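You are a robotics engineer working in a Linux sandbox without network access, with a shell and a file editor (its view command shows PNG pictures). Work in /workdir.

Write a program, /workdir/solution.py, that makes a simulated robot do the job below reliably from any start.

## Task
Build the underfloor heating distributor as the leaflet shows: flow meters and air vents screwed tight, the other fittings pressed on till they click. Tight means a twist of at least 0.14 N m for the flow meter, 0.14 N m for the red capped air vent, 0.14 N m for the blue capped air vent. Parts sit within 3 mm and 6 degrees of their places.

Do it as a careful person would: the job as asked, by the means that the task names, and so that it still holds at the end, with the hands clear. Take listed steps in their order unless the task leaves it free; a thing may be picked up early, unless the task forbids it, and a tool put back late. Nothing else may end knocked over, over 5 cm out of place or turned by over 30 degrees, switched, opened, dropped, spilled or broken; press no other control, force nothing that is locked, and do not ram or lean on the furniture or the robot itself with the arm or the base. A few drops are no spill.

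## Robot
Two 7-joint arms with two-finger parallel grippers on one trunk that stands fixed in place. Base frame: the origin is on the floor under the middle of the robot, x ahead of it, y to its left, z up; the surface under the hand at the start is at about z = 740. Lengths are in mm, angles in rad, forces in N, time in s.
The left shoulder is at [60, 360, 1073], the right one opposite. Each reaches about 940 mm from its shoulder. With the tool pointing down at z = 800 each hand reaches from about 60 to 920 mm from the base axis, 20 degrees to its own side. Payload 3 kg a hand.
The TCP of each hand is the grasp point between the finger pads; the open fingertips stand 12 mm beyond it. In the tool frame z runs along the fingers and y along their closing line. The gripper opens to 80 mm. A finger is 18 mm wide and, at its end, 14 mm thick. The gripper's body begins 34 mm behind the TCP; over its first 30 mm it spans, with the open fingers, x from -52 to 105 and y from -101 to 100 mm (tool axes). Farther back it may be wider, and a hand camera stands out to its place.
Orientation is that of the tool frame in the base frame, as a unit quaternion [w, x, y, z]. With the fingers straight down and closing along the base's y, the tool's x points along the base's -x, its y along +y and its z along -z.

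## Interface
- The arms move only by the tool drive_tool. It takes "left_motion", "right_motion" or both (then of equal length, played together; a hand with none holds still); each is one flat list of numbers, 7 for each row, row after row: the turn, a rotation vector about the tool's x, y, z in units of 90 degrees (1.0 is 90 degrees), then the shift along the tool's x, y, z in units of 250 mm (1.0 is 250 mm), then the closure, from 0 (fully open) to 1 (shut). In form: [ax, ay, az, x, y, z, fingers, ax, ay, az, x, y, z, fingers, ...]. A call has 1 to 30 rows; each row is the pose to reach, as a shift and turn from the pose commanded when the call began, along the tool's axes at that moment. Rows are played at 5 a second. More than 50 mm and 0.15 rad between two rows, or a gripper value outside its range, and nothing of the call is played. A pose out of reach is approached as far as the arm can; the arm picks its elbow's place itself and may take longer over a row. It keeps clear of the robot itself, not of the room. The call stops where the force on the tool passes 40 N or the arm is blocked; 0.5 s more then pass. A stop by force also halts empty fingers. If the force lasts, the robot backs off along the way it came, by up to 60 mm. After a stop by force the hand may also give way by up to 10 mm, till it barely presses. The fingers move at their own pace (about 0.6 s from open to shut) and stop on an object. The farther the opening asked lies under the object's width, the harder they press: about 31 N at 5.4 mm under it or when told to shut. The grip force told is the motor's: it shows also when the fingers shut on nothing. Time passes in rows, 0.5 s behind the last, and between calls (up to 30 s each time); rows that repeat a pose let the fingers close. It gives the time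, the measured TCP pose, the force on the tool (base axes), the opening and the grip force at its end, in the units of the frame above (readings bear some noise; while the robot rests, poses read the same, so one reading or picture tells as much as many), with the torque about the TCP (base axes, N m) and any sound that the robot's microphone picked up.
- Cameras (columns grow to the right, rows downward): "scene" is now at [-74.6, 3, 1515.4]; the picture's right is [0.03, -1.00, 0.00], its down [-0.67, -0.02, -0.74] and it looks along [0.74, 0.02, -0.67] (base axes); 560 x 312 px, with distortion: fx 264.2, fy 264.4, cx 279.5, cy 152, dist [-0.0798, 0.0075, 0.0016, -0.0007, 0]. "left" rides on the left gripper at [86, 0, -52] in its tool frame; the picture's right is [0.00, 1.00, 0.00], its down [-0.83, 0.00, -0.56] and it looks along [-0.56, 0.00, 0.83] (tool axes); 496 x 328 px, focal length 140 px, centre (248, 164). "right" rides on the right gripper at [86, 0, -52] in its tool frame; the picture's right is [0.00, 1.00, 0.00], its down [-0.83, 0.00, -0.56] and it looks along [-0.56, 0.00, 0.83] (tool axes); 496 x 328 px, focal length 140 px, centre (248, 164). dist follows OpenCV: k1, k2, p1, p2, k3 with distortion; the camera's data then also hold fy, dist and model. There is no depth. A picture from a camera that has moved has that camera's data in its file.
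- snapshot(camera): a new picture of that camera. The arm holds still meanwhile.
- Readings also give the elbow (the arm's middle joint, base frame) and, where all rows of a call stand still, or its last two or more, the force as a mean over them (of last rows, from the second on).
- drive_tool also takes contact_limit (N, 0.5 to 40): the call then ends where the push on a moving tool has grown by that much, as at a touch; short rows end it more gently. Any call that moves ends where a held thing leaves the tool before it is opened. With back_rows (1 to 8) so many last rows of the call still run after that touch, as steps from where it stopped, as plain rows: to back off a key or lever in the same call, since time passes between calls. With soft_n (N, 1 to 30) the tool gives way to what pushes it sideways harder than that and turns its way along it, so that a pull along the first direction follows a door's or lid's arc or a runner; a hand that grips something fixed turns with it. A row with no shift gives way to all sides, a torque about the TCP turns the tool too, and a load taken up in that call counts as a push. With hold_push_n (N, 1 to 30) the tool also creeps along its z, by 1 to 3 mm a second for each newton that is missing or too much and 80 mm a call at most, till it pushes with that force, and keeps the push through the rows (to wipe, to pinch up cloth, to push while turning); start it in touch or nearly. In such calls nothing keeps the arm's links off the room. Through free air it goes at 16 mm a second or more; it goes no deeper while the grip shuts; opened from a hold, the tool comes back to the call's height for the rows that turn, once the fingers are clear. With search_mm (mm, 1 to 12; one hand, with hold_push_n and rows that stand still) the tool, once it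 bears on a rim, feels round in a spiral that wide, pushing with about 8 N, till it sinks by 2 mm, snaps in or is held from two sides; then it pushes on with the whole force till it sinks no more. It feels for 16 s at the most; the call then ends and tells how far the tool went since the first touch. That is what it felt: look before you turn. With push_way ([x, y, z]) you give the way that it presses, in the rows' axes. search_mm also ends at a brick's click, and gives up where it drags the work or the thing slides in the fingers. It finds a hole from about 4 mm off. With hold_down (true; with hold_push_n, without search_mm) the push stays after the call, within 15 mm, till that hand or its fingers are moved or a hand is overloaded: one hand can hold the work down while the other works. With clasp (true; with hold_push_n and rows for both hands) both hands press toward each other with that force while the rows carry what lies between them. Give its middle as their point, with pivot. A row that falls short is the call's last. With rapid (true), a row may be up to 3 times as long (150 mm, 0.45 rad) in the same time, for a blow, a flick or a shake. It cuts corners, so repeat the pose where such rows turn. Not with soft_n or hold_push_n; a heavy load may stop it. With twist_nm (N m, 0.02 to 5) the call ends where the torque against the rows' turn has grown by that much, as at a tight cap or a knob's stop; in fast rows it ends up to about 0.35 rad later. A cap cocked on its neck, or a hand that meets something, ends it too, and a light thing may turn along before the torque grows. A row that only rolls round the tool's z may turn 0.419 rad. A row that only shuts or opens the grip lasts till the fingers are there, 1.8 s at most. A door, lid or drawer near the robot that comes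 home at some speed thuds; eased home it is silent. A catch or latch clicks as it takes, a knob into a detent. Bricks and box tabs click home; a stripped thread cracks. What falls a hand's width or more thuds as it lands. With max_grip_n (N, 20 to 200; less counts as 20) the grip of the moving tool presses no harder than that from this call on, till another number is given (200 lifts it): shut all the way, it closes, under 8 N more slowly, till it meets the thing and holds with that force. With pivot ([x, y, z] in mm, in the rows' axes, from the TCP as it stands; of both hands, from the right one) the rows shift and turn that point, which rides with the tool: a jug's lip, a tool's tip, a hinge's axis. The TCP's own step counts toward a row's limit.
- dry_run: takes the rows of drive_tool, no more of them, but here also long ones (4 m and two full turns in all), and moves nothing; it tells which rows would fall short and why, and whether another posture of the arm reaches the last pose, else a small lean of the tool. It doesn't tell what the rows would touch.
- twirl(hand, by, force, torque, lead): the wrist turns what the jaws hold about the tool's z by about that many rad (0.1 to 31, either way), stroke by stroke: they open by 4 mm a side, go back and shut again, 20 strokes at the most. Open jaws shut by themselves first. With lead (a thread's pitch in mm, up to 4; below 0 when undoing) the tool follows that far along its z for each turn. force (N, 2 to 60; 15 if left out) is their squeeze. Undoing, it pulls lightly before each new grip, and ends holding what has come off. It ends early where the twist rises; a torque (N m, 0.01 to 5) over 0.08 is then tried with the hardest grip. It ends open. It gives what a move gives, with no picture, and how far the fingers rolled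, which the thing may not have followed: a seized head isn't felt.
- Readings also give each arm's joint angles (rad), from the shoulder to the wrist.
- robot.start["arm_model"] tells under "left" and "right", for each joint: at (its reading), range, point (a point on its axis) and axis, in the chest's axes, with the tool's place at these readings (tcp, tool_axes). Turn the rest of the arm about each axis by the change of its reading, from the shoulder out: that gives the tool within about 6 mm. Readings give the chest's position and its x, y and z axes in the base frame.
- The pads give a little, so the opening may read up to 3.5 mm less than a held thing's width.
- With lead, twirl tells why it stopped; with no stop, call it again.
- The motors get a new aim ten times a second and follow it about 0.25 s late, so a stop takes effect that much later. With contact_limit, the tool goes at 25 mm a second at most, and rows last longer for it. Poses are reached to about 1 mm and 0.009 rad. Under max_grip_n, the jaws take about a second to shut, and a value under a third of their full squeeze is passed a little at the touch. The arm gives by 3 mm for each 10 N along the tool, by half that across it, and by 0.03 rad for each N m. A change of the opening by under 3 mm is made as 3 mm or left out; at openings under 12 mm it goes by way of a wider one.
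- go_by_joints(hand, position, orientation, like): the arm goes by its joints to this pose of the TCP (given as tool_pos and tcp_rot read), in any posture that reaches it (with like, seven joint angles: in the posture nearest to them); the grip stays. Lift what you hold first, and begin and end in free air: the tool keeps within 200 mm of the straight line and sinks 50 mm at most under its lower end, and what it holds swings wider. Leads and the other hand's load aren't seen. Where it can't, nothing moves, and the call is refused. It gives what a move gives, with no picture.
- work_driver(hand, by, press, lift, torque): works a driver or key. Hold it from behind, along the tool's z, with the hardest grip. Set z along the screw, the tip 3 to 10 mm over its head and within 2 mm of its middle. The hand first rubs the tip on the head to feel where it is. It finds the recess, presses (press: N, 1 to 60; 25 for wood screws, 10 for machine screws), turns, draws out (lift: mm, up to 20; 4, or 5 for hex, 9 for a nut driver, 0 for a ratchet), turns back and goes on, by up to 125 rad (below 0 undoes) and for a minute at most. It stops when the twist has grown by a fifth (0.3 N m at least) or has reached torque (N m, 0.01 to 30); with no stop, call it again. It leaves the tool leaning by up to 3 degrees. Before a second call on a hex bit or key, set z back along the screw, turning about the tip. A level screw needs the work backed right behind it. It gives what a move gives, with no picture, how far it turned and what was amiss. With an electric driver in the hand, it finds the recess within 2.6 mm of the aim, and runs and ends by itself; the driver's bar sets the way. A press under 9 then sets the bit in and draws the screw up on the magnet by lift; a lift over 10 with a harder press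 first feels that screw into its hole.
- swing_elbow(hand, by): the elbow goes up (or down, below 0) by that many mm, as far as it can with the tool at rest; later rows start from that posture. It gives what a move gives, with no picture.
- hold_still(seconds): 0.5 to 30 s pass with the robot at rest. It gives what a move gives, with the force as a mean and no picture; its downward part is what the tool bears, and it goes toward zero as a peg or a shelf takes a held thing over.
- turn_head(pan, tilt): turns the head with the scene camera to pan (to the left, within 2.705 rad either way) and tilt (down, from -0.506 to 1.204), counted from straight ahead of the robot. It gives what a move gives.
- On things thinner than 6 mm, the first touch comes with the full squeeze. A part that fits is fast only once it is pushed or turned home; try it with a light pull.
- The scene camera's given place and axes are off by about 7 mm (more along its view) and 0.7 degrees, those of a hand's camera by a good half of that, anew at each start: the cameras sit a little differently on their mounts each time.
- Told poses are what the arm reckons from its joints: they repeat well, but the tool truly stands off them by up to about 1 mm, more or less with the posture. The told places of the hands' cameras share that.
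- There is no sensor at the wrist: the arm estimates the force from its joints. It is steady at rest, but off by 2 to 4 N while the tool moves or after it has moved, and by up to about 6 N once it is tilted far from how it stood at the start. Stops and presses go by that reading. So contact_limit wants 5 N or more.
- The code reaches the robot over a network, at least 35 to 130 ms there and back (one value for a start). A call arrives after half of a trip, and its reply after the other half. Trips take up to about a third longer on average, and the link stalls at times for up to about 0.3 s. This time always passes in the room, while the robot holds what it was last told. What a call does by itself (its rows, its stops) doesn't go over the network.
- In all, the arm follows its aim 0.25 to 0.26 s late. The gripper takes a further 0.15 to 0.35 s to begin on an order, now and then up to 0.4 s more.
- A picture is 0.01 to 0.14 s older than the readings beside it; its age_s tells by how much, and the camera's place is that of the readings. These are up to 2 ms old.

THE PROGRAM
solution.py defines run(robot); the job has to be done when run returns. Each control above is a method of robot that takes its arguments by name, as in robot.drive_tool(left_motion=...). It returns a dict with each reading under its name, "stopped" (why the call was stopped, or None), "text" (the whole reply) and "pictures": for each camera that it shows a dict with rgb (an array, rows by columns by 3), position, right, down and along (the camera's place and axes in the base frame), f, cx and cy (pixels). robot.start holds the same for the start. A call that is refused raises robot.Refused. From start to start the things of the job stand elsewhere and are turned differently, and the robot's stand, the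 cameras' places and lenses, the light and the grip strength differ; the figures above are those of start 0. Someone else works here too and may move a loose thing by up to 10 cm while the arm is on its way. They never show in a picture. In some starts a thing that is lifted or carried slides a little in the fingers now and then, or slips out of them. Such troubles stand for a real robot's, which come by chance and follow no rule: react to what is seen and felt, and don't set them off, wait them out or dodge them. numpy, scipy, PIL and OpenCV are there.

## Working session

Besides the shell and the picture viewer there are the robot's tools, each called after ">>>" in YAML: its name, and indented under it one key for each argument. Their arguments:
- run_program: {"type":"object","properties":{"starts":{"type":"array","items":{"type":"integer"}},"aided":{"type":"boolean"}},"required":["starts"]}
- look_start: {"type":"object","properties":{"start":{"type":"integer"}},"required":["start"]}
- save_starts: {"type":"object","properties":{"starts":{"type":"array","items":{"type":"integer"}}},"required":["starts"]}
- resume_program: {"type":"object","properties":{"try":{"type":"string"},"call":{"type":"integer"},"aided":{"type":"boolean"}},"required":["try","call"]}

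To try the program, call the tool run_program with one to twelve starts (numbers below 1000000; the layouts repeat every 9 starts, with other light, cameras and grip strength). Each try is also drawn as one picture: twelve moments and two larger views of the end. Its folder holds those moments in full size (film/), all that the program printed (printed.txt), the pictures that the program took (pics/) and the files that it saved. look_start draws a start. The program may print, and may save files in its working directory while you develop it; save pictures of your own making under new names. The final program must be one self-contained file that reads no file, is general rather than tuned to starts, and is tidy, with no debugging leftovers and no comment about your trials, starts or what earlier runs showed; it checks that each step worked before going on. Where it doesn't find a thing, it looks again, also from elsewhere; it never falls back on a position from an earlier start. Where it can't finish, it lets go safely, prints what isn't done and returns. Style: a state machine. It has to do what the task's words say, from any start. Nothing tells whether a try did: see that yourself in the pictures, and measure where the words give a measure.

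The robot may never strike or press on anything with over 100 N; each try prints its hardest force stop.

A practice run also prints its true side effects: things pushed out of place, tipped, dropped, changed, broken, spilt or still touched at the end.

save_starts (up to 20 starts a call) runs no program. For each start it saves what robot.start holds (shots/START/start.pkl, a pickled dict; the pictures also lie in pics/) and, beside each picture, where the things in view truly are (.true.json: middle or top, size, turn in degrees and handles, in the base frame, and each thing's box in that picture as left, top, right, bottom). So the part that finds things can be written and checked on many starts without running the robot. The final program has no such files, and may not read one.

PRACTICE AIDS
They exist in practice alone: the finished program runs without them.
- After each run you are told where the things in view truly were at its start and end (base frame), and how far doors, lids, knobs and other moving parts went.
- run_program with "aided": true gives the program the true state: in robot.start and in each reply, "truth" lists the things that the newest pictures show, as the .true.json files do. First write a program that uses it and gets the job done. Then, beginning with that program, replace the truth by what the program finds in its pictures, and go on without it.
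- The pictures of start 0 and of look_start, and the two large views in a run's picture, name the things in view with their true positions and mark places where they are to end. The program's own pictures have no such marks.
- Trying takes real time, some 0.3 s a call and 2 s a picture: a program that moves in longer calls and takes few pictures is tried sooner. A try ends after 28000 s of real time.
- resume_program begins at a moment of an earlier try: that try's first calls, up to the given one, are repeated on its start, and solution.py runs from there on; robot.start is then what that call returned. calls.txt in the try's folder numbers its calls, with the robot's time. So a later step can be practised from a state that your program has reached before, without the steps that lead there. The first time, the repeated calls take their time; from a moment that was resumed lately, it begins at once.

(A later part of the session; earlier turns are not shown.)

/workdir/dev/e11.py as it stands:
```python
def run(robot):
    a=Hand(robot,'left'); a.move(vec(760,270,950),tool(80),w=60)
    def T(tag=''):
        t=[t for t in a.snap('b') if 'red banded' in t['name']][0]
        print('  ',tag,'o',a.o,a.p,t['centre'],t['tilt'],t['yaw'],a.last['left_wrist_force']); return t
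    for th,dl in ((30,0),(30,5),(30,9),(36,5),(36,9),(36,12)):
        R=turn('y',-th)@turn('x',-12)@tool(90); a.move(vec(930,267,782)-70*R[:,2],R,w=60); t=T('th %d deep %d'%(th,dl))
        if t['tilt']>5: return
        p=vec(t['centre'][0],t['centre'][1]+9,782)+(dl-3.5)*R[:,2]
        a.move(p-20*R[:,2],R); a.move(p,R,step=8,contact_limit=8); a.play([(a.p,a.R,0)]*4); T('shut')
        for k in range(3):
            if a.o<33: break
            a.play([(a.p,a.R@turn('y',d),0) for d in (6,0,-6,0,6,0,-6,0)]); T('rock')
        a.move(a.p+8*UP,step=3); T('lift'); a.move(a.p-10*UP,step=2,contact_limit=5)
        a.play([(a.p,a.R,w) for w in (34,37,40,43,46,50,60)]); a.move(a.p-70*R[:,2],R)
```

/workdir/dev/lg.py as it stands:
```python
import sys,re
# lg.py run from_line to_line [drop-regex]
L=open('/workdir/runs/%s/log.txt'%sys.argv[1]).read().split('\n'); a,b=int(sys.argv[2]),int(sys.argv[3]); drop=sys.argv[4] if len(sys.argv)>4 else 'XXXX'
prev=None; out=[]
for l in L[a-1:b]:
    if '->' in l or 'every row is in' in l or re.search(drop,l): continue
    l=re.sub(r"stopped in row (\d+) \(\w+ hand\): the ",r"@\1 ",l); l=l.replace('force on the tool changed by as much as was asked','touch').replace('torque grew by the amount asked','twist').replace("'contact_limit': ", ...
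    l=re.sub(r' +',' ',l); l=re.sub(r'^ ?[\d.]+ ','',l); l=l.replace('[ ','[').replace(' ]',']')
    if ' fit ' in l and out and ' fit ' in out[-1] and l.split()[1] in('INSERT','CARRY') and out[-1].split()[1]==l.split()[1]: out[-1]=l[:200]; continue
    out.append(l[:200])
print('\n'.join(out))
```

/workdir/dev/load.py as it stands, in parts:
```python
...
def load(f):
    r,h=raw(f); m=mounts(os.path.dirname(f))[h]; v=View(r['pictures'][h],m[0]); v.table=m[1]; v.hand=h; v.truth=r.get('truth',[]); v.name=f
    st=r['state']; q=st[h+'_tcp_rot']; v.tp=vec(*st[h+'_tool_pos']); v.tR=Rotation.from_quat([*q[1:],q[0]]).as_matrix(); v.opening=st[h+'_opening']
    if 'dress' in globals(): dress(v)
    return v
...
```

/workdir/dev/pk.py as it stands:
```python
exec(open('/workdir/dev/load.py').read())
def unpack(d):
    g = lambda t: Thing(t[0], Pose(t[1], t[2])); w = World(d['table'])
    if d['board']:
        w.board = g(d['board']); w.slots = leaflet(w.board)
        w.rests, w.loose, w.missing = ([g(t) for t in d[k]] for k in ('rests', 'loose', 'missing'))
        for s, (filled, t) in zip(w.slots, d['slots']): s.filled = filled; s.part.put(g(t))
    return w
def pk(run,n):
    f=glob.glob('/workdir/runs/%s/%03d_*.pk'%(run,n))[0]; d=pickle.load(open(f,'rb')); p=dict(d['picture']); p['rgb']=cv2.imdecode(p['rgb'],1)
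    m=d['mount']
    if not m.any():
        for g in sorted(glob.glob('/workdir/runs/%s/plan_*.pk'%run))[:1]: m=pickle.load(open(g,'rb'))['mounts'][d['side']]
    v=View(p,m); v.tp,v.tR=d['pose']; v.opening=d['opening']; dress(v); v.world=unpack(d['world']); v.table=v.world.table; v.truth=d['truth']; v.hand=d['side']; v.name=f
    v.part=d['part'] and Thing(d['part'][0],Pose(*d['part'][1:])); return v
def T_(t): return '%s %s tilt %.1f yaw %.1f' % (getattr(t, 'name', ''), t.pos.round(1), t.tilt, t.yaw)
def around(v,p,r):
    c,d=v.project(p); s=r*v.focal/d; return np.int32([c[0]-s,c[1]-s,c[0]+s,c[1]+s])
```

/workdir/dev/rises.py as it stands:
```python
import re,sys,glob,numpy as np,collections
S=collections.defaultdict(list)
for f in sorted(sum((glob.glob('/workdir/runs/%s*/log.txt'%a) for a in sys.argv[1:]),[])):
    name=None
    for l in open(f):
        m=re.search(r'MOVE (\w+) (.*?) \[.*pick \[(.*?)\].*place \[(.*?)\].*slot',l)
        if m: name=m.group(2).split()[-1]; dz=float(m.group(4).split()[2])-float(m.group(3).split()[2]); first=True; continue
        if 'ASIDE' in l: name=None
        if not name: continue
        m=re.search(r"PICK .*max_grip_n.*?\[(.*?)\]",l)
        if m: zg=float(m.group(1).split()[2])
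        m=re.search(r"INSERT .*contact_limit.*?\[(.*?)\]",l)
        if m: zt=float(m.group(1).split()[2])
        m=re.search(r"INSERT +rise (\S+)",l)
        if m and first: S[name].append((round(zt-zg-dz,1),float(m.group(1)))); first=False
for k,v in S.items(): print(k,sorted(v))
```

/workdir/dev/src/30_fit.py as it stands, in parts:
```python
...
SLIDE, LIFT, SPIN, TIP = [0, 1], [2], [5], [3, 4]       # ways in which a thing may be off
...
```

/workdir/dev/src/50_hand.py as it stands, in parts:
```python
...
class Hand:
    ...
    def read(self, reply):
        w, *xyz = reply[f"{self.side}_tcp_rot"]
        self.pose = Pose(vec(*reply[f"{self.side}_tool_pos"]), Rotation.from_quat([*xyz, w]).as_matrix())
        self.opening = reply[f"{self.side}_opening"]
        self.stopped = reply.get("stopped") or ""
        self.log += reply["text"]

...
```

```bash
cd /workdir; grep -h -B2 "left the tool" runs/02[0-4]_start*/printed.txt | cut -c1-170 | head -70; grep -h -B3 "left the tool" runs/026_start1/log.txt | cut -c1-200; sed -n 1,60p dev/e11.py | cut -c1-200 | grep -n "move\|jaws" | head -20
```

```text
215.8 r bar clamp [  0.9  -0.2 -10.4] t0 o19.0 | [  0.8  -0.2 -10.6] t0 o19.0 | [  0.6  -0.6 -10.4] t0 o19.0
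243.1 l flow meter [  0.4  -1.  -11.9] t0 o14.3 | [ -0.4  -0.6 -12. ] t0 o14.3 | [ -0.2  -0.4 -12.7] t0 o14.3
  ! 263.7 [737.1  42.7 950.1] 0.0 ['heard: thud', 'stopped in row 8 (left hand): the held thing left the tool; the commanded pose is now the measured one']
--
301.3 l flow meter [ 0.7 -0.7 -9.7] t0 o14.3 | [ -0.1  -0.5 -10.7] t0 o14.3 | [  0.8   0.2 -10.6] t0 o14.3
326.8 r valve actuator [ 1.5  2.4 -9.4] t0 o38.4 | [  0.5   3.4 -10.2] t1 o38.4 | [  0.7   2.8 -10.7] t0 o38.4
  ! 344.4 [ 838.8 -314.2  948.2] 0.0 ['heard: thud', 'stopped in row 3 (right hand): the held thing left the tool; the commanded pose is now the measured one']
355.8 r valve actuator [ 1.1 -0.8 -9.6] t0 o38.1 | [  35.  -146.1 -185. ] t0 o0.0 | [  3.7 -66.7 -35.5] t0 o0.0
moved valve actuator [839.0, -314.0, 765.0] [847.0, -173.0, 759.0] 90 [ 838.2 -313.3  844.8]
  ! 381.4 [ 842.8 -382.2  802.2] 17.4 ['stopped in row 4 (right hand): the held thing left the tool; the commanded pose is now the measured one']
384.9 r valve actuator [  1.4   0.7 -10.1] t1 o38.1 | [ 0.9  0.  -9.7] t0 o38.1 | [  2.2   1.2 -36.2] t0 o17.4
414.5 l red capped air vent [ 1.5 -1.  -3. ] t1 o28.3 | [ 1.4 -1.1 -3.6] t0 o28.3 | [ 1.1 -0.8 -4.6] t0 o28.3
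  ! 431.1 [ 675.  -243.2  827.9] 10.1 ['stopped in row 4 (right hand): the held thing left the tool; the commanded pose is now the measured one']
--
233.2 l flow meter [  1.4  -0.5 -11.6] t1 o13.9 | [  1.   -0.2 -12.1] t0 o13.9 | [  1.3  -0.2 -12.7] t0 o13.9
259.7 l flow meter [  0.4  -0.1 -12.2] t1 o14.0 | [ -0.3  -0.9 -12.3] t0 o14.0 | [  0.   -0.4 -12.7] t0 o14.0
  ! 276.2 [ 826.7 -187.1  835.5] 28.3 ['stopped in row 3 (right hand): the held thing left the tool; the commanded pose is now the measured one']
--
434.2 [ 674.6 -242.6  797.9] 28.3 45.3 [ 0.4  0.6 -3.9] 0
435.1 [ 674.5 -242.5  803.8] 19.3 0.0 [  1.5  -0.5 -39.8] 0
  ! 435.7 [ 674.5 -242.6  803.8] 0.0 ['stopped in row 1 (right hand): the held thing left the tool; the commanded pose is now the measured one']
--
16 things
  ! 72.6 [928.3 256.6 810.4] 0.0 ['stopped in row 4 (left hand): the held thing left the tool; the commanded pose is now the measured one']
--
16 things
  ! 67.4 [789.  136.8 920.6] 0.0 ['stopped in row 7 (left hand): the held thing left the tool; the commanded pose is now the measured one']
--
240 r valve actuator 1 -1 -10 t0 | 2 -1 -10 t0 | 1 -1 -10 t0
265 r valve actuator 1 1 -10 t0 | 1 1 -10 t0 | 2 0 -9 t0
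  ! 283.2 [764.1 161.8 882.2] 0.0 ['heard: thud', 'stopped in row 3 (left hand): the held thing left the tool; the commanded pose is now the measured one']
--
16 things
  ! 65.4 [928.8 277.5 901.6] 0.0 ['stopped in row 2 (left hand): the held thing left the tool; the commanded pose is now the measured one']
LOST red banded manifold bar [930.0, 259.0, 778.0] towards [928. 277. 900.] [([1047.0, 261.0, 760.0], 90)]
  ! 95.7 [ 859.4 -190.   911.9] 0.0 ['stopped in row 4 (right hand): the held thing left the tool; the commanded pose is now the measured one']
--
16 things
81 l red banded man 1 -17 -5 t2 | 1 -17 -4 t2 | 1 -18 -5 t2
  ! 101.7 [790.7 -83.1 921.2] 0.0 ['stopped in row 7 (right hand): the held thing left the tool; the commanded pose is now the measured one']
--
no grasp blue capped air vent [833.0, -167.0, 764.0] -18.734919592895995
386 l red dial therm 1 -2 -7 t1 | -1 -1 -7 t0 | -0 -1 -8 t0
  ! 402.5 [ 733.7 -291.2  808.6] 0.0 ['stopped in row 2 (right hand): the held thing left the tool; the commanded pose is now the measured one']
--
clear 1
   hover o 60.1 rel [ 36.4 -15.7 -66.8] tilt 0 yaw -90.0 [0.0, 0.1, -1.1]
  ! 41.5 [928.3 261.1 785.6] 32.0 ['stopped in row 6 (left hand): the held thing left the tool; the commanded pose is now the measured one']
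--
clear 3
   hover o 60.0 rel [ 36.1 -15.2 -66.4] tilt 0 yaw -90.0 [-0.3, -1.8, -2.3]
  ! 78.1 [928.8 263.1 786.4] 32.0 ['stopped in row 6 (left hand): the held thing left the tool; the commanded pose is now the measured one']
--
clear 1
   hover o 60.3 rel [ 36.  -15.5 -67.2] tilt 0 yaw -90.0 [1.2, -3.1, 1.3]
  ! 43.3 [928.9 261.4 785.9] 31.8 ['stopped in row 6 (left hand): the held thing left the tool; the commanded pose is now the measured one']
   rocked 0 o 31.8 rel [ 1.1 -3.4 -1.9] tilt 30 yaw -91.0 [3.3, -0.6, 2.3]
  ! 45.2 [918.3 261.8 836. ] 0.0 ['stopped in row 5 (left hand): the held thing left the tool; the commanded pose is now the measured one']
  151.2 c75 PICK        look 30 blue banded ma [930.0, -267.0] z748.0 tilt 0 yaw -90.0
  151.2 c75 PICK           fit blue bar [ 929.8 -290.4  765.2] tilt 0.0 yaw 0.1 moved [0.1 0.1 0. ] n 205 share 0.50 1
  153.3 c76 PICK        drive r 2 {'max_grip_n': 200} [ 925.1 -266.2  785.8] [-87.9  -3.8  27.9] o 42.6 F [-0.8, -0.4, 4.1] Tz 0.0 
  155.3 c77 PICK        drive r 6  [ 925.2 -266.1  787.2] [-86.9  -5.8  28.1] o 31.9 F [1.2, 0.2, 1.4] Tz -0.24 ['stopped in row 5 (right hand): the held thing left the tool']
--
  210.4 c105 PICK        look 39 red banded man [930.0, 258.0] z748.0 tilt 0 yaw -90.0
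  210.4 c105 PICK           fit red bar [930.1 235.5 765.2] tilt 0.0 yaw -0.0 moved [ 0.1 -0.2  0. ] n 251 share 0.80 1
  212.5 c106 PICK        drive l 2 {'max_grip_n': 200} [926.1 261.4 785.4] [ 85.2  -8.6 -28.2] o 42.6 F [0.3, -1.9, 1.9] Tz 0.18 
  214.4 c107 PICK        drive l 6  [926.  262.7 787. ] [ 84.  -11.  -28.5] o 31.9 F [-0.4, -0.4, 1.2] Tz -0.1 ['stopped in row 5 (left hand): the held thing left the tool']
--
 1931.8 c1061 INSERT   rise 21.4 off [ 0.5 -1.5] tries 0
 1931.8 c1061 INSERT   TROUBLE
 1931.8 c1061 INSERT   -> RECOVER cpu 0.0
 1937.0 c1062 RECOVER     drive l 20  [ 596.1 -170.3  789.7] [-34.5   5.8   0.4] o 28.6 F [0.2, -1.8, -0.9] Tz 0.14 ['stopped in row 20 (left hand): the held thing left the tool']
2:    a=Hand(robot,'left'); a.move(vec(760,270,950),tool(80),w=60)
7:        R=turn('y',-th)@turn('x',-12)@tool(90); a.move(vec(930,267,782)-70*R[:,2],R,w=60); t=T('th %d deep %d'%(th,dl))
10:        a.move(p-20*R[:,2],R); a.move(p,R,step=8,contact_limit=8); a.play([(a.p,a.R,0)]*4); T('shut')
14:        a.move(a.p+8*UP,step=3); T('lift'); a.move(a.p-10*UP,step=2,contact_limit=5)
15:        a.play([(a.p,a.R,w) for w in (34,37,40,43,46,50,60)]); a.move(a.p-70*R[:,2],R)
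```

```bash
cd /workdir/dev
cat > t18.py <<'E'
exec(open('pk.py').read())
seen=set()
for f in sorted(glob.glob('/workdir/runs/02[0-2]_start*/*.pkl')):
    r=pickle.load(open(f,'rb'))
    for t in r.get('truth',[]):
        if t.get('tilt',0)>12 and 'leaflet' not in t['name'] and t['foot_top_z'][0]<760:
            k=(os.path.dirname(f)[-10:],t['name'],tuple(np.round(np.array(t['centre'])/20)))
            if k not in seen: seen.add(k); print(f[14:],t['name'],t['centre'],t['foot_top_z'],t['tilt'],t['yaw'])
print(t)
E
python3 t18.py
```

```text
020_start1/062_held.pkl flow meter [778.0, 262.0, 751.0] [731.0, 770.0] 96 34.0
020_start1/080_held.pkl valve actuator [847.0, -173.0, 759.0] [733.0, 786.0] 90 -66.0
020_start2/069_held.pkl valve actuator [884.0, -138.0, 760.0] [732.0, 788.0] 89 132.0
021_start1/001_s.pkl flow meter [779.0, 262.0, 750.0] [731.0, 770.0] 96 29.0
021_start1/001_s.pkl valve actuator [847.0, -173.0, 759.0] [733.0, 786.0] 90 -66.0
022_start10/024_held.pkl red banded manifold bar [1008.0, 260.0, 760.0] [740.0, 781.0] 90 -103.0
022_start4/091_held.pkl red dial thermometer [722.0, 329.0, 760.0] [734.0, 787.0] 113 -11.0
022_start8/023_lost.pkl red banded manifold bar [1047.0, 261.0, 760.0] [740.0, 781.0] 90 -102.0
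022_start8/028_held.pkl blue banded manifold bar [941.0, -256.0, 765.0] [736.0, 793.0] 98 -116.0
022_start9/072_held.pkl valve actuator [860.0, -351.0, 791.0] [758.0, 824.0] 21 -74.0
022_start9/085_held.pkl blue dial thermometer [721.0, -279.0, 755.0] [732.0, 778.0] 60 -63.0
{'name': 'blue dial thermometer', 'centre': [721.0, -279.0, 755.0], 'size': [34.0, 34.0, 22.0], 'yaw': -66.0, 'tilt': 60, 'foot_top_z': [731.0, 778.0]}
```

```bash
cd /workdir; ls; ls dev dev/src; wc -l dev/src/*
```

```text
__pycache__
dev
pics
runs
shots
solution.py
start0
v
dev:
barp.pk
build.sh
cal0.py
cal5.pkl
cal_run5.pkl
crop.py
debug.py
dims.py
e1.py
e10.py
e11.py
e12.py
e2.py
e3.py
e4.py
e5.py
e6.py
e7.py
e8.py
e9.py
geo.py
lg.py
lib0.py
lib1.py
lib2.py
load.py
pk.py
proto.py
protolib.py
rises.py
show.py
src
t1.py
t10.py
t11.py
t12.py
t13.py
t14.py
t15.py
t16.py
t17.py
t18.py
t2.py
t3.py
t4.py
t5.py
t6.py
t7.py
t8.py
t9.py

dev/src:
00_head.py
10_shapes.py
20_camera.py
30_fit.py
35_world.py
40_plan.py
50_hand.py
60_machine.py
   96 dev/src/00_head.py
  196 dev/src/10_shapes.py
  152 dev/src/20_camera.py
  183 dev/src/30_fit.py
  165 dev/src/35_world.py
  253 dev/src/40_plan.py
   91 dev/src/50_hand.py
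  443 dev/src/60_machine.py
 1579 total
```

```bash
cd /workdir/dev/src; cat 00_head.py 10_shapes.py 20_camera.py
```

```text
"""Builds the underfloor heating distributor in the order of its leaflet.

Lengths are in mm, angles in degrees unless noted, and places are in the robot's base frame.
"""
from dataclasses import dataclass
from enum import Enum
from functools import cached_property, lru_cache

import cv2
import numpy as np
from scipy.optimize import least_squares
from scipy.spatial.transform import Rotation

# ---------------------------------------------------------------- geometry

UP = np.array([0.0, 0.0, 1.0])
DOWN = np.diag([-1.0, 1.0, -1.0])       # fingers down, closing along the base's y
SIGN = {"left": 1, "right": -1}


def vec(*values):
    return np.array(values, float)


def unit(vectors):
    return vectors / np.linalg.norm(vectors, axis=-1, keepdims=True)


def turn(axes, angles):
    return Rotation.from_euler(axes, angles, degrees=True).as_matrix()


def tool(yaw, lean=0.0, roll=0.0):
    """Orientation of a tool that points down, rolled, leaning forward and then yawed."""
    return turn("ZYX", [yaw, -lean, roll]) @ DOWN


def tool_angles(rot):
    return Rotation.from_matrix(rot @ DOWN).as_euler("ZYX", degrees=True) * [1, -1, 1]


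def swing(start, goal):
    """The least turn that takes one direction into another."""
    axis = np.cross(start, goal)
    return Rotation.from_rotvec(unit(axis + 1e-12) * np.arctan2(np.linalg.norm(axis), start @ goal)).as_matrix()


def wrap(angle, period=360.0):
    return (angle + period / 2) % period - period / 2


def ramp(values, zero, one):
    return np.clip((values - zero) / (one - zero), 0, 1)


def flat(point):
    return vec(point[0], point[1], 0.0)


def apart(a, b):
    return float(np.hypot(a[0] - b[0], a[1] - b[1]))


class Pose:
    def __init__(self, pos, rot):
        self.pos, self.rot = pos, rot

    def __matmul__(self, other):
        return Pose(self.place(other.pos), self.rot @ other.rot)

    @property
    def tilt(self):
        return float(np.degrees(np.arccos(np.clip(self.rot[2, 2], -1, 1))))

    @property
    def yaw(self):
        return float(np.degrees(np.arctan2(self.rot[1, 0], self.rot[0, 0])))

    def place(self, points):
        return self.pos + points @ self.rot.T

    def inverse(self):
        return Pose(-self.pos @ self.rot, self.rot.T)

    def shifted(self, shift):
        return Pose(self.pos + shift, self.rot)

    def turned(self, rot, about):
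        return Pose(about + rot @ (self.pos - about), rot @ self.rot)

    def at_height(self, z):
        return Pose(flat(self.pos) + z * UP, self.rot)


class Trouble(Exception):
    """A step did not go as planned."""


# ---------------------------------------------------------------- shapes of the things

RED, BLUE, WHITE, BLACK, BRASS, GREY, WOOD = range(7)      # the last two are not told apart in pictures


class Solid:
    """A convex piece of one colour between two rings of corners."""

    def __init__(self, low, high, colour):
        n = len(low)
        self.colour, self.corners = colour, np.vstack([low, high])
        this, following = np.arange(n), (np.arange(n) + 1) % n
        faces = np.vstack([np.c_[this, following, this + n], [0, 1, 2], [n, n + 1, n + 2]])
        a, b, c = self.corners[faces.T]
        normals = unit(np.cross(b - a, c - a))
        self.normals = normals * np.sign(np.sum(normals * (a - self.corners.mean(0)), 1))[:, None]
        self.levels = np.sum(self.normals * a, 1)
        # Each edge: its two corners and the two faces that meet in it.
        self.edges = np.vstack([np.c_[this, following, this, this * 0 + n],
                                np.c_[this + n, following + n, this, this * 0 + n + 1],
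                                np.c_[following, following + n, this, following]])


def block(xs, ys, zs, colour):
    ring = vec(xs[0], ys[0], xs[1], ys[0], xs[1], ys[1], xs[0], ys[1]).reshape(4, 2)
    return Solid(*(np.c_[ring, np.full(4, z)] for z in zs), colour)


def drum(radii, zs, colour, x=0.0, y=0.0, sides=20):
    """An upright cylinder or, with two radii, a cone."""
    angles = np.arange(sides) * 2 * np.pi / sides
    return Solid(*(np.c_[x + r * np.cos(angles), y + r * np.sin(angles), np.full(sides, z)]
                   for r, z in zip(np.broadcast_to(radii, 2), zs)), colour)


class Shape:
    """A thing as a set of solids in its own frame, whose origin is the middle of its foot."""

    def __init__(self, *solids):
        self.solids = solids
        self.corners = np.vstack([s.corners for s in solids])
        self.colours = np.array([s.colour for s in solids])
        most = max(len(s.levels) for s in solids)
        self.normals = np.float32([np.resize(s.normals, (most, 3)) for s in solids])
        self.levels = np.float32([np.resize(s.levels, most) for s in solids])
        self.middle = (self.corners.min(0) + self.corners.max(0)) / 2
        self.radius = np.linalg.norm(self.corners - self.middle, axis=1).max()

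    def cast(self, origins, rays):
        """How far each ray goes till it meets a solid, and which one that is."""
        normals = self.normals.reshape(-1, 3).T
        shape = (-1, *self.levels.shape)
        rates = (np.float32(rays) @ normals).reshape(shape) + np.float32(1e-9)
        steps = (self.levels - (np.float32(origins) @ normals).reshape(shape)) / rates
        enter = np.where(rates < 0, steps, -np.inf).max(2)
        leave = np.where(rates > 0, steps, np.inf).min(2)
        depths = np.where((enter < leave) & (enter > 0), enter, np.inf)
        return depths.min(1), depths.argmin(1)

    @cached_property
    def frame(self):
        """Points along all edges."""
        points = np.vstack([np.linspace(*solid.corners[ends], int(np.ptp(solid.corners[ends], axis=0).max() / 6) + 2)
                            for solid in self.solids for ends in solid.edges[:, :2]])
        return points[np.unique(np.round(points / 5), axis=0, return_index=True)[1]]

    @cached_property
    def skin(self):
        """Points spread over the open surface where its colour is known: places, normals and colours."""
        rng = np.random.default_rng(0)
        rays = unit(rng.normal(size=(4000, 3)))
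        origins = rng.uniform(self.corners.min(0), self.corners.max(0), rays.shape) - 2.1 * self.radius * rays
        depths, which = self.cast(origins, rays)
        colours = np.where(np.isfinite(depths), self.colours[which], GREY)
        groups = [np.flatnonzero(colours == colour) for colour in range(GREY)]
        shares = np.sqrt([len(group) for group in groups])
        hit = np.concatenate([group[:int(140 * share / shares.sum())] for group, share in zip(groups, shares)])
        points, which = origins[hit] + depths[hit, None] * rays[hit], which[hit]
        face = (np.einsum("nfk,nk->nf", self.normals[which], points) - self.levels[which]).argmax(1)
        return np.float32(points), self.normals[which, face], colours[hit]


def prism(ring, ys, colour):
    """A piece along a bar, from the corners of its cross-section about the bar's axis."""
    return Solid(*(np.c_[ring[:, 0], np.full(len(ring), y), ring[:, 1] + 16] for y in ys), colour)


def hexagon(radius):
    angles = np.radians(np.arange(30, 390, 60))
    return radius * np.c_[np.cos(angles), np.sin(angles)]


BARS = ("red bar", "blue bar")
STUDS = (0.0, -48.0, 48.0)                      # places along a bar
VENT_STUD, DIAL_STUD, WHEEL_STEM = -130.0, 126.5, 172.5
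BAR_TOP = 32.0
SEATS = {"red": vec(48, 0, 68), "blue": vec(-48, 0, 40)}
BRACKETS = (88.0, -88.0)
PINS = (22.4, -22.4)


def bar_shape(colour, stud):
    square = vec(16, 13, 13, 16, -13, 16, -16, 13, -16, -13, -13, -16, 13, -16, 16, -13).reshape(8, 2)
    return Shape(
        prism(square, (-144, 144.4), GREY), prism(square, (144.4, 189), BRASS),
        prism(hexagon(18.3), (189, 203.5), BRASS), prism(hexagon(12.6), (-157.3, -144), BRASS),
        *(block((x, x + 0.3), (-66, 66), (7, 25), colour) for x in (-16.3, 16)),
        *(block((-20, 20), (y - 2, y + 2), (2, 29), GREY) for y in (-74, 74)),
        *(drum(13.2, (32, 32.3), colour, y=y) for y in STUDS),
        *(drum(stud, (32.3, 41), BRASS, y=y) for y in STUDS),
        *(drum(9.5, (-18, 0), GREY, y=y) for y in STUDS),
        drum(4.4, (32, 41), BRASS, y=VENT_STUD), drum(4.5, (32, 41), BRASS, y=DIAL_STUD),
        drum(4.5, (32, 41.8), GREY, y=WHEEL_STEM))


def board_shape():
    solids = [block((-97, 97), (-124, 124), (0, 12), WOOD)]
    for y in BRACKETS:
        ys = (y - 10, y + 10)
        solids.append(block((-84, 84), ys, (12, 15), GREY))
        for colour, (x, _, z) in zip((RED, BLUE), SEATS.values()):
            solids += [block((x - 28, x + 28), ys, (15, z), GREY),
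                       block((x - 28.3, x - 28), (y - 8, y + 8), (z - 15, z - 1), colour)]
            for pin in PINS:
                solids += [block((x + pin - 5.4, x + pin + 5.4), ys, (z, z + 32), BLACK),
                           drum(2.4, (z + 32, z + 41), GREY, x + pin, y, 8)]
    return Shape(*solids)


def vent_shape(colour):
    return Shape(drum(11.5, (0, 10.6), BRASS), drum(14.2, (10.6, 35), BRASS), drum((14.2, 6), (35, 40), BRASS),
                 drum(7.7, (40, 48.5), colour))


def thermometer_shape(colour):
    return Shape(drum(10, (0, 10.5), GREY), drum(16.6, (10.5, 22), colour), drum(14.1, (22, 22.4), WHITE))


def wheel_shape(colour):
    return Shape(drum(10, (0, 10), colour), drum(20, (10, 21.6), colour), drum(4.9, (21.6, 23.2), GREY))


def finger_shape():
    """A finger in the tool's axes, from the middle of the grip at its pad."""
    def ring(ys, z):
        return vec(-10, ys[0], z, 10, ys[0], z, 10, ys[1], z, -10, ys[1], z).reshape(4, 3)
    return Shape(block((-9.5, 9.5), (0, 14.5), (-7, 12.5), GREY), Solid(ring((2, 16), -7), ring((12, 30), -36), GREY))


SHAPES = {
    "finger": finger_shape(),
    "board": board_shape(),
    "rest": Shape(block((-25, 25), (-125, 125), (0, 6), WOOD),
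                  *(block((-25, 25), (y - 10, y + 10), (6, 26), WOOD) for y in (-112, 112))),
    "red bar": bar_shape(RED, 5.4), "blue bar": bar_shape(BLUE, 10.3),
    "clamp": Shape(block((-28, 28), (-10, 10), (0, 14), BLACK)),
    "flow meter": Shape(drum(12.7, (0, 13), BRASS), drum(10.3, (13, 21.5), RED), drum(7.3, (21.5, 56.3), WHITE),
                        drum(7.2, (56.3, 58.9), RED)),
    "actuator": Shape(drum(16, (0, 12), GREY), drum(19.6, (12, 43.6), WHITE),
                      drum((19.6, 12.2), (43.6, 48.4), WHITE), drum(9.2, (48.4, 50.8), BLUE)),
    "red vent": vent_shape(RED), "blue vent": vent_shape(BLUE),
    "red thermometer": thermometer_shape(RED), "blue thermometer": thermometer_shape(BLUE),
    "red wheel": wheel_shape(RED), "blue wheel": wheel_shape(BLUE),
}


class Thing(Pose):
    def __init__(self, name, pose):
        super().__init__(pose.pos, pose.rot)
        self.name, self.shape, self.reliefs = name, SHAPES[name], {}

    @property
    def middle(self):
        return self.place(self.shape.middle)

    def put(self, pose):
        self.pos, self.rot, self.reliefs = pose.pos, pose.rot, {}

    def cast(self, origins, rays):
        return self.shape.cast((origins - self.pos) @ self.rot, rays @ self.rot)

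    def relief(self, margin):
        """The height of its top, grown all round by a margin, on a grid of whole mm; and where that begins."""
        if not self.reliefs:
            corners = self.place(self.shape.corners)
            low, high = np.int32(corners.min(0)) - 1, np.int32(corners.max(0)) + 2
            grid = np.dstack(np.meshgrid(*map(np.arange, low[:2], high[:2]), high[2], indexing="ij"))
            depths = np.array([self.cast(row, vec(0.001, 0.002, -1)[None])[0] for row in grid])
            self.reliefs[0] = np.float32(np.maximum(high[2] - depths, 0)), low[:2]
        if margin not in self.reliefs:
            (heights, corner), wide = self.reliefs[0], int(margin)
            disc = np.uint8(np.hypot(*np.ogrid[-wide:wide + 1, -wide:wide + 1]) <= margin)
            self.reliefs[margin] = cv2.dilate(np.pad(heights, wide), disc) + margin, corner - wide
        return self.reliefs[margin]


# ---------------------------------------------------------------- pictures

GRIPPER_ROW = 282


class View:
    """A picture of a hand's camera, with the place that it was taken from."""

    def __init__(self, picture, mount, fingers=()):
        self.fingers = list(fingers)
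        self.rgb, self.focal = np.ascontiguousarray(picture["rgb"]), picture["f"]
        self.centre = vec(picture["cx"], picture["cy"]) - 0.5
        axes = np.c_[picture["right"], picture["down"], picture["along"]]
        self.told = vec(*picture["position"]), Rotation.from_matrix(axes).as_matrix()
        self.correct(mount)

    def correct(self, mount):
        """Applies the shift and twist by which the camera sits off its told place."""
        pos, rot = self.told
        self.pos = pos + rot @ mount[:3]
        self.rot = rot @ Rotation.from_rotvec(mount[3:], degrees=True).as_matrix()

    def project(self, points):
        """The pixels of these points, and their depths."""
        local = (points - self.pos) @ self.rot
        return local[..., :2] / np.maximum(local[..., 2:], 5.0) * self.focal + self.centre, local[..., 2]

    def rays(self, pixels):
        plane = (pixels - self.centre) / self.focal
        return unit(np.concatenate([plane, np.ones_like(plane[..., :1])], -1) @ self.rot.T)

    def meet(self, pixels, height):
        rays = self.rays(pixels)
        return self.pos + rays * ((height - self.pos[2]) / rays[..., 2])[..., None]

    def within(self, pixels, border=2):
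        """Whether pixels lie in the picture, off the gripper's body that fills its last rows."""
        return ((pixels > border) & (pixels < vec(self.rgb.shape[1] - 1, GRIPPER_ROW) - border)).all(-1)

    @cached_property
    def colours(self):
        """How much each pixel looks red, blue, white, black and brass. The gripper serves as white."""
        rgb = np.log(self.rgb + np.float32(4))
        chroma = rgb - np.median(rgb[GRIPPER_ROW + 20:, 100:-100:4], (0, 1))
        u, v = chroma[..., 0] - chroma[..., 1], chroma[..., 2] - chroma[..., 1]
        light = rgb.max(2) - np.median(rgb[:180:3, ::3].max(2))
        return np.array([ramp(u, 0.35, 0.65) * ramp(v, -0.7, -0.4), ramp(v - u, 0.35, 0.75),
                         ramp(abs(u - v), 0.26, 0.1) * ramp(light, -0.7, -0.35),
                         ramp(light + 1.2 * (u - v), -0.35, -0.95) * ramp(v - u, 0.6, 0.3) * ramp(light, -0.3, -0.6),
                         ramp(v, -0.35, -0.6) * ramp(u, 0.75, 0.5), 0 * u, 0 * u], np.float32)

    def cover(self, things, colour):
        """Which pixels the pieces of one colour of these things fill."""
        mask = np.zeros(self.rgb.shape[:2], np.uint8)
        for thing in things:
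            for solid in thing.shape.solids:
                if solid.colour == colour:
                    pixels, depths = self.project(thing.place(solid.corners))
                    if depths.max() > 5:
                        cv2.fillConvexPoly(mask, cv2.convexHull(np.int32(pixels * 8)), 1, shift=3)
        return cv2.dilate(mask, np.ones((5, 5))) > 0

    def behold(self, things, pixels):
        """The distance, colour and number of the solid that each pixel would show, of these things."""
        rays = self.rays(pixels)
        nearest, colours, solids = np.full(len(rays), np.inf), np.full(len(rays), WOOD), np.full(len(rays), -1)
        for number, thing in enumerate(things):
            aimed = np.flatnonzero(np.linalg.norm(np.cross(rays, thing.middle - self.pos), axis=1) < thing.shape.radius)
            if len(aimed):
                depths, which = thing.cast(self.pos, rays[aimed])
                nearer = depths < nearest[aimed]
                aimed, which = aimed[nearer], which[nearer]
                nearest[aimed], colours[aimed] = depths[nearer], thing.shape.colours[which]
                solids[aimed] = which + 100 * number
        return nearest, colours, solids


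def peak(patch):
    """Where the highest point of a 3 x 3 patch of samples lies, counted from its middle."""
    slope = vec(patch[2, 1] - patch[0, 1], patch[1, 2] - patch[1, 0]) / 2
    mixed = (patch[2, 2] + patch[0, 0] - patch[2, 0] - patch[0, 2]) / 4
    bend = np.diag([patch[2, 1] + patch[0, 1], patch[1, 2] + patch[1, 0]]) - 2 * patch[1, 1] * np.eye(2)
    return -np.linalg.lstsq(bend + mixed * (1 - np.eye(2)), slope, rcond=None)[0]


def table_map(view, grid):
    """The table's grain as seen from above, and the mm per pixel where it can be used."""
    pixels, depths = view.project(grid)
    u, v = np.float32(pixels).transpose(2, 0, 1)
    rgb = cv2.remap(view.rgb, u, v, cv2.INTER_CUBIC).astype(np.float32) + 8
    coarseness = 1 / (np.minimum(*(np.hypot(np.gradient(u, axis=k), np.gradient(v, axis=k)) for k in (0, 1))) + 1e-6)
    good = (depths > 20) & (u > 3) & (u < view.rgb.shape[1] - 4) & (v > 3) & (v < 200) & (coarseness < 3)
    red, green, blue = rgb.transpose(2, 0, 1)
    things = (blue > 1.15 * red) | (green < 0.58 * red) | (rgb.max(2) < 60) | (blue < 0.33 * red)
    good &= cv2.dilate(np.uint8(things), np.ones((11, 11))) == 0
    grain = cv2.GaussianBlur(np.log(blue), (0, 0), 1.3) - cv2.GaussianBlur(np.log(blue), (0, 0), 6)
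    return grain, np.where(cv2.erode(np.uint8(good), np.ones((33, 33))) > 0, coarseness, np.inf)


def table_marks(views, grid, slack, half=14):
    """Marks on the table that several views show, as rows of mark, view, pixel and weight."""
    grains, coarseness = map(np.array, zip(*(table_map(view, grid) for view in views)))
    sharpest = coarseness.argmin(0)
    strength = np.take_along_axis(np.array([cv2.cornerMinEigenVal(g, 15) for g in grains]), sharpest[None], 0)[0]
    strength[np.isfinite(coarseness).sum(0) < 2] = 0
    wide = half + slack
    strength[:wide], strength[-wide:], strength[:, :wide], strength[:, -wide:] = 0, 0, 0, 0
    spots = np.argwhere((strength == cv2.dilate(strength, np.ones((21, 21)))) & (strength > 0))
    rows = []
    for mark, (i, j) in enumerate(sorted(spots, key=lambda s: -strength[s[0], s[1]])[:150]):
        patch = grains[sharpest[i, j], i - half:i + half + 1, j - half:j + half + 1]
        sightings = []
        for k in np.flatnonzero(np.isfinite(coarseness[:, i, j])):
            match = cv2.matchTemplate(grains[k, i - wide:i + wide + 1, j - wide:j + wide + 1], patch,
                                      cv2.TM_CCOEFF_NORMED)
            a, b = np.unravel_index(match.argmax(), match.shape)
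            if match[a, b] > 0.75 and min(a, b) > 0 and max(a, b) < 2 * slack:
                shift = vec(a, b) - slack + np.clip(peak(match[a - 1:a + 2, b - 1:b + 2]), -1, 1)
                pixel = views[k].project(grid[i, j] + flat(shift))[0]
                sightings.append((mark, k, *pixel, 1 / (0.3 + 0.3 * coarseness[k, i, j])))
        if len(sightings) > 1:
            rows += sightings
    return np.array(rows).reshape(-1, 5)


def calibrate(views, table):
    """Finds a camera's mount and the table's height: with them all views agree on the table's marks."""
    middle = np.mean([view.pos for view in views], 0).round()
    xs, ys = np.meshgrid(middle[0] + np.arange(-220, 280), middle[1] + np.arange(-300, 320), indexing="ij")
    guess = np.r_[np.zeros(6), table]
    for slack in (12, 4):
        rows = table_marks(views, np.dstack([xs, ys, np.full(xs.shape, guess[6])]), slack)
        if len(rows) < 60:
            raise Trouble("too few marks on the table to calibrate a camera")
        marks, weights = np.unique(rows[:, 0], return_inverse=True)[1], rows[:, 4]

        def scatter(values):
            places = np.zeros((len(rows), 3))
            for k, view in enumerate(views):
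                view.correct(values[:6])
                places[rows[:, 1] == k] = view.meet(rows[rows[:, 1] == k, 2:4], values[6])
            means = np.c_[[np.bincount(marks, places[:, k] * weights ** 2) for k in (0, 1)]].T
            means /= np.bincount(marks, weights ** 2)[:, None]
            return ((places[:, :2] - means[marks]) * weights[:, None]).ravel()

        guess = least_squares(scatter, guess, loss="cauchy", f_scale=0.7).x
        error = np.median(np.abs(scatter(guess)))
    if error > 0.8:
        raise Trouble("the views of the table do not agree")
    return guess[:6], guess[6]
```

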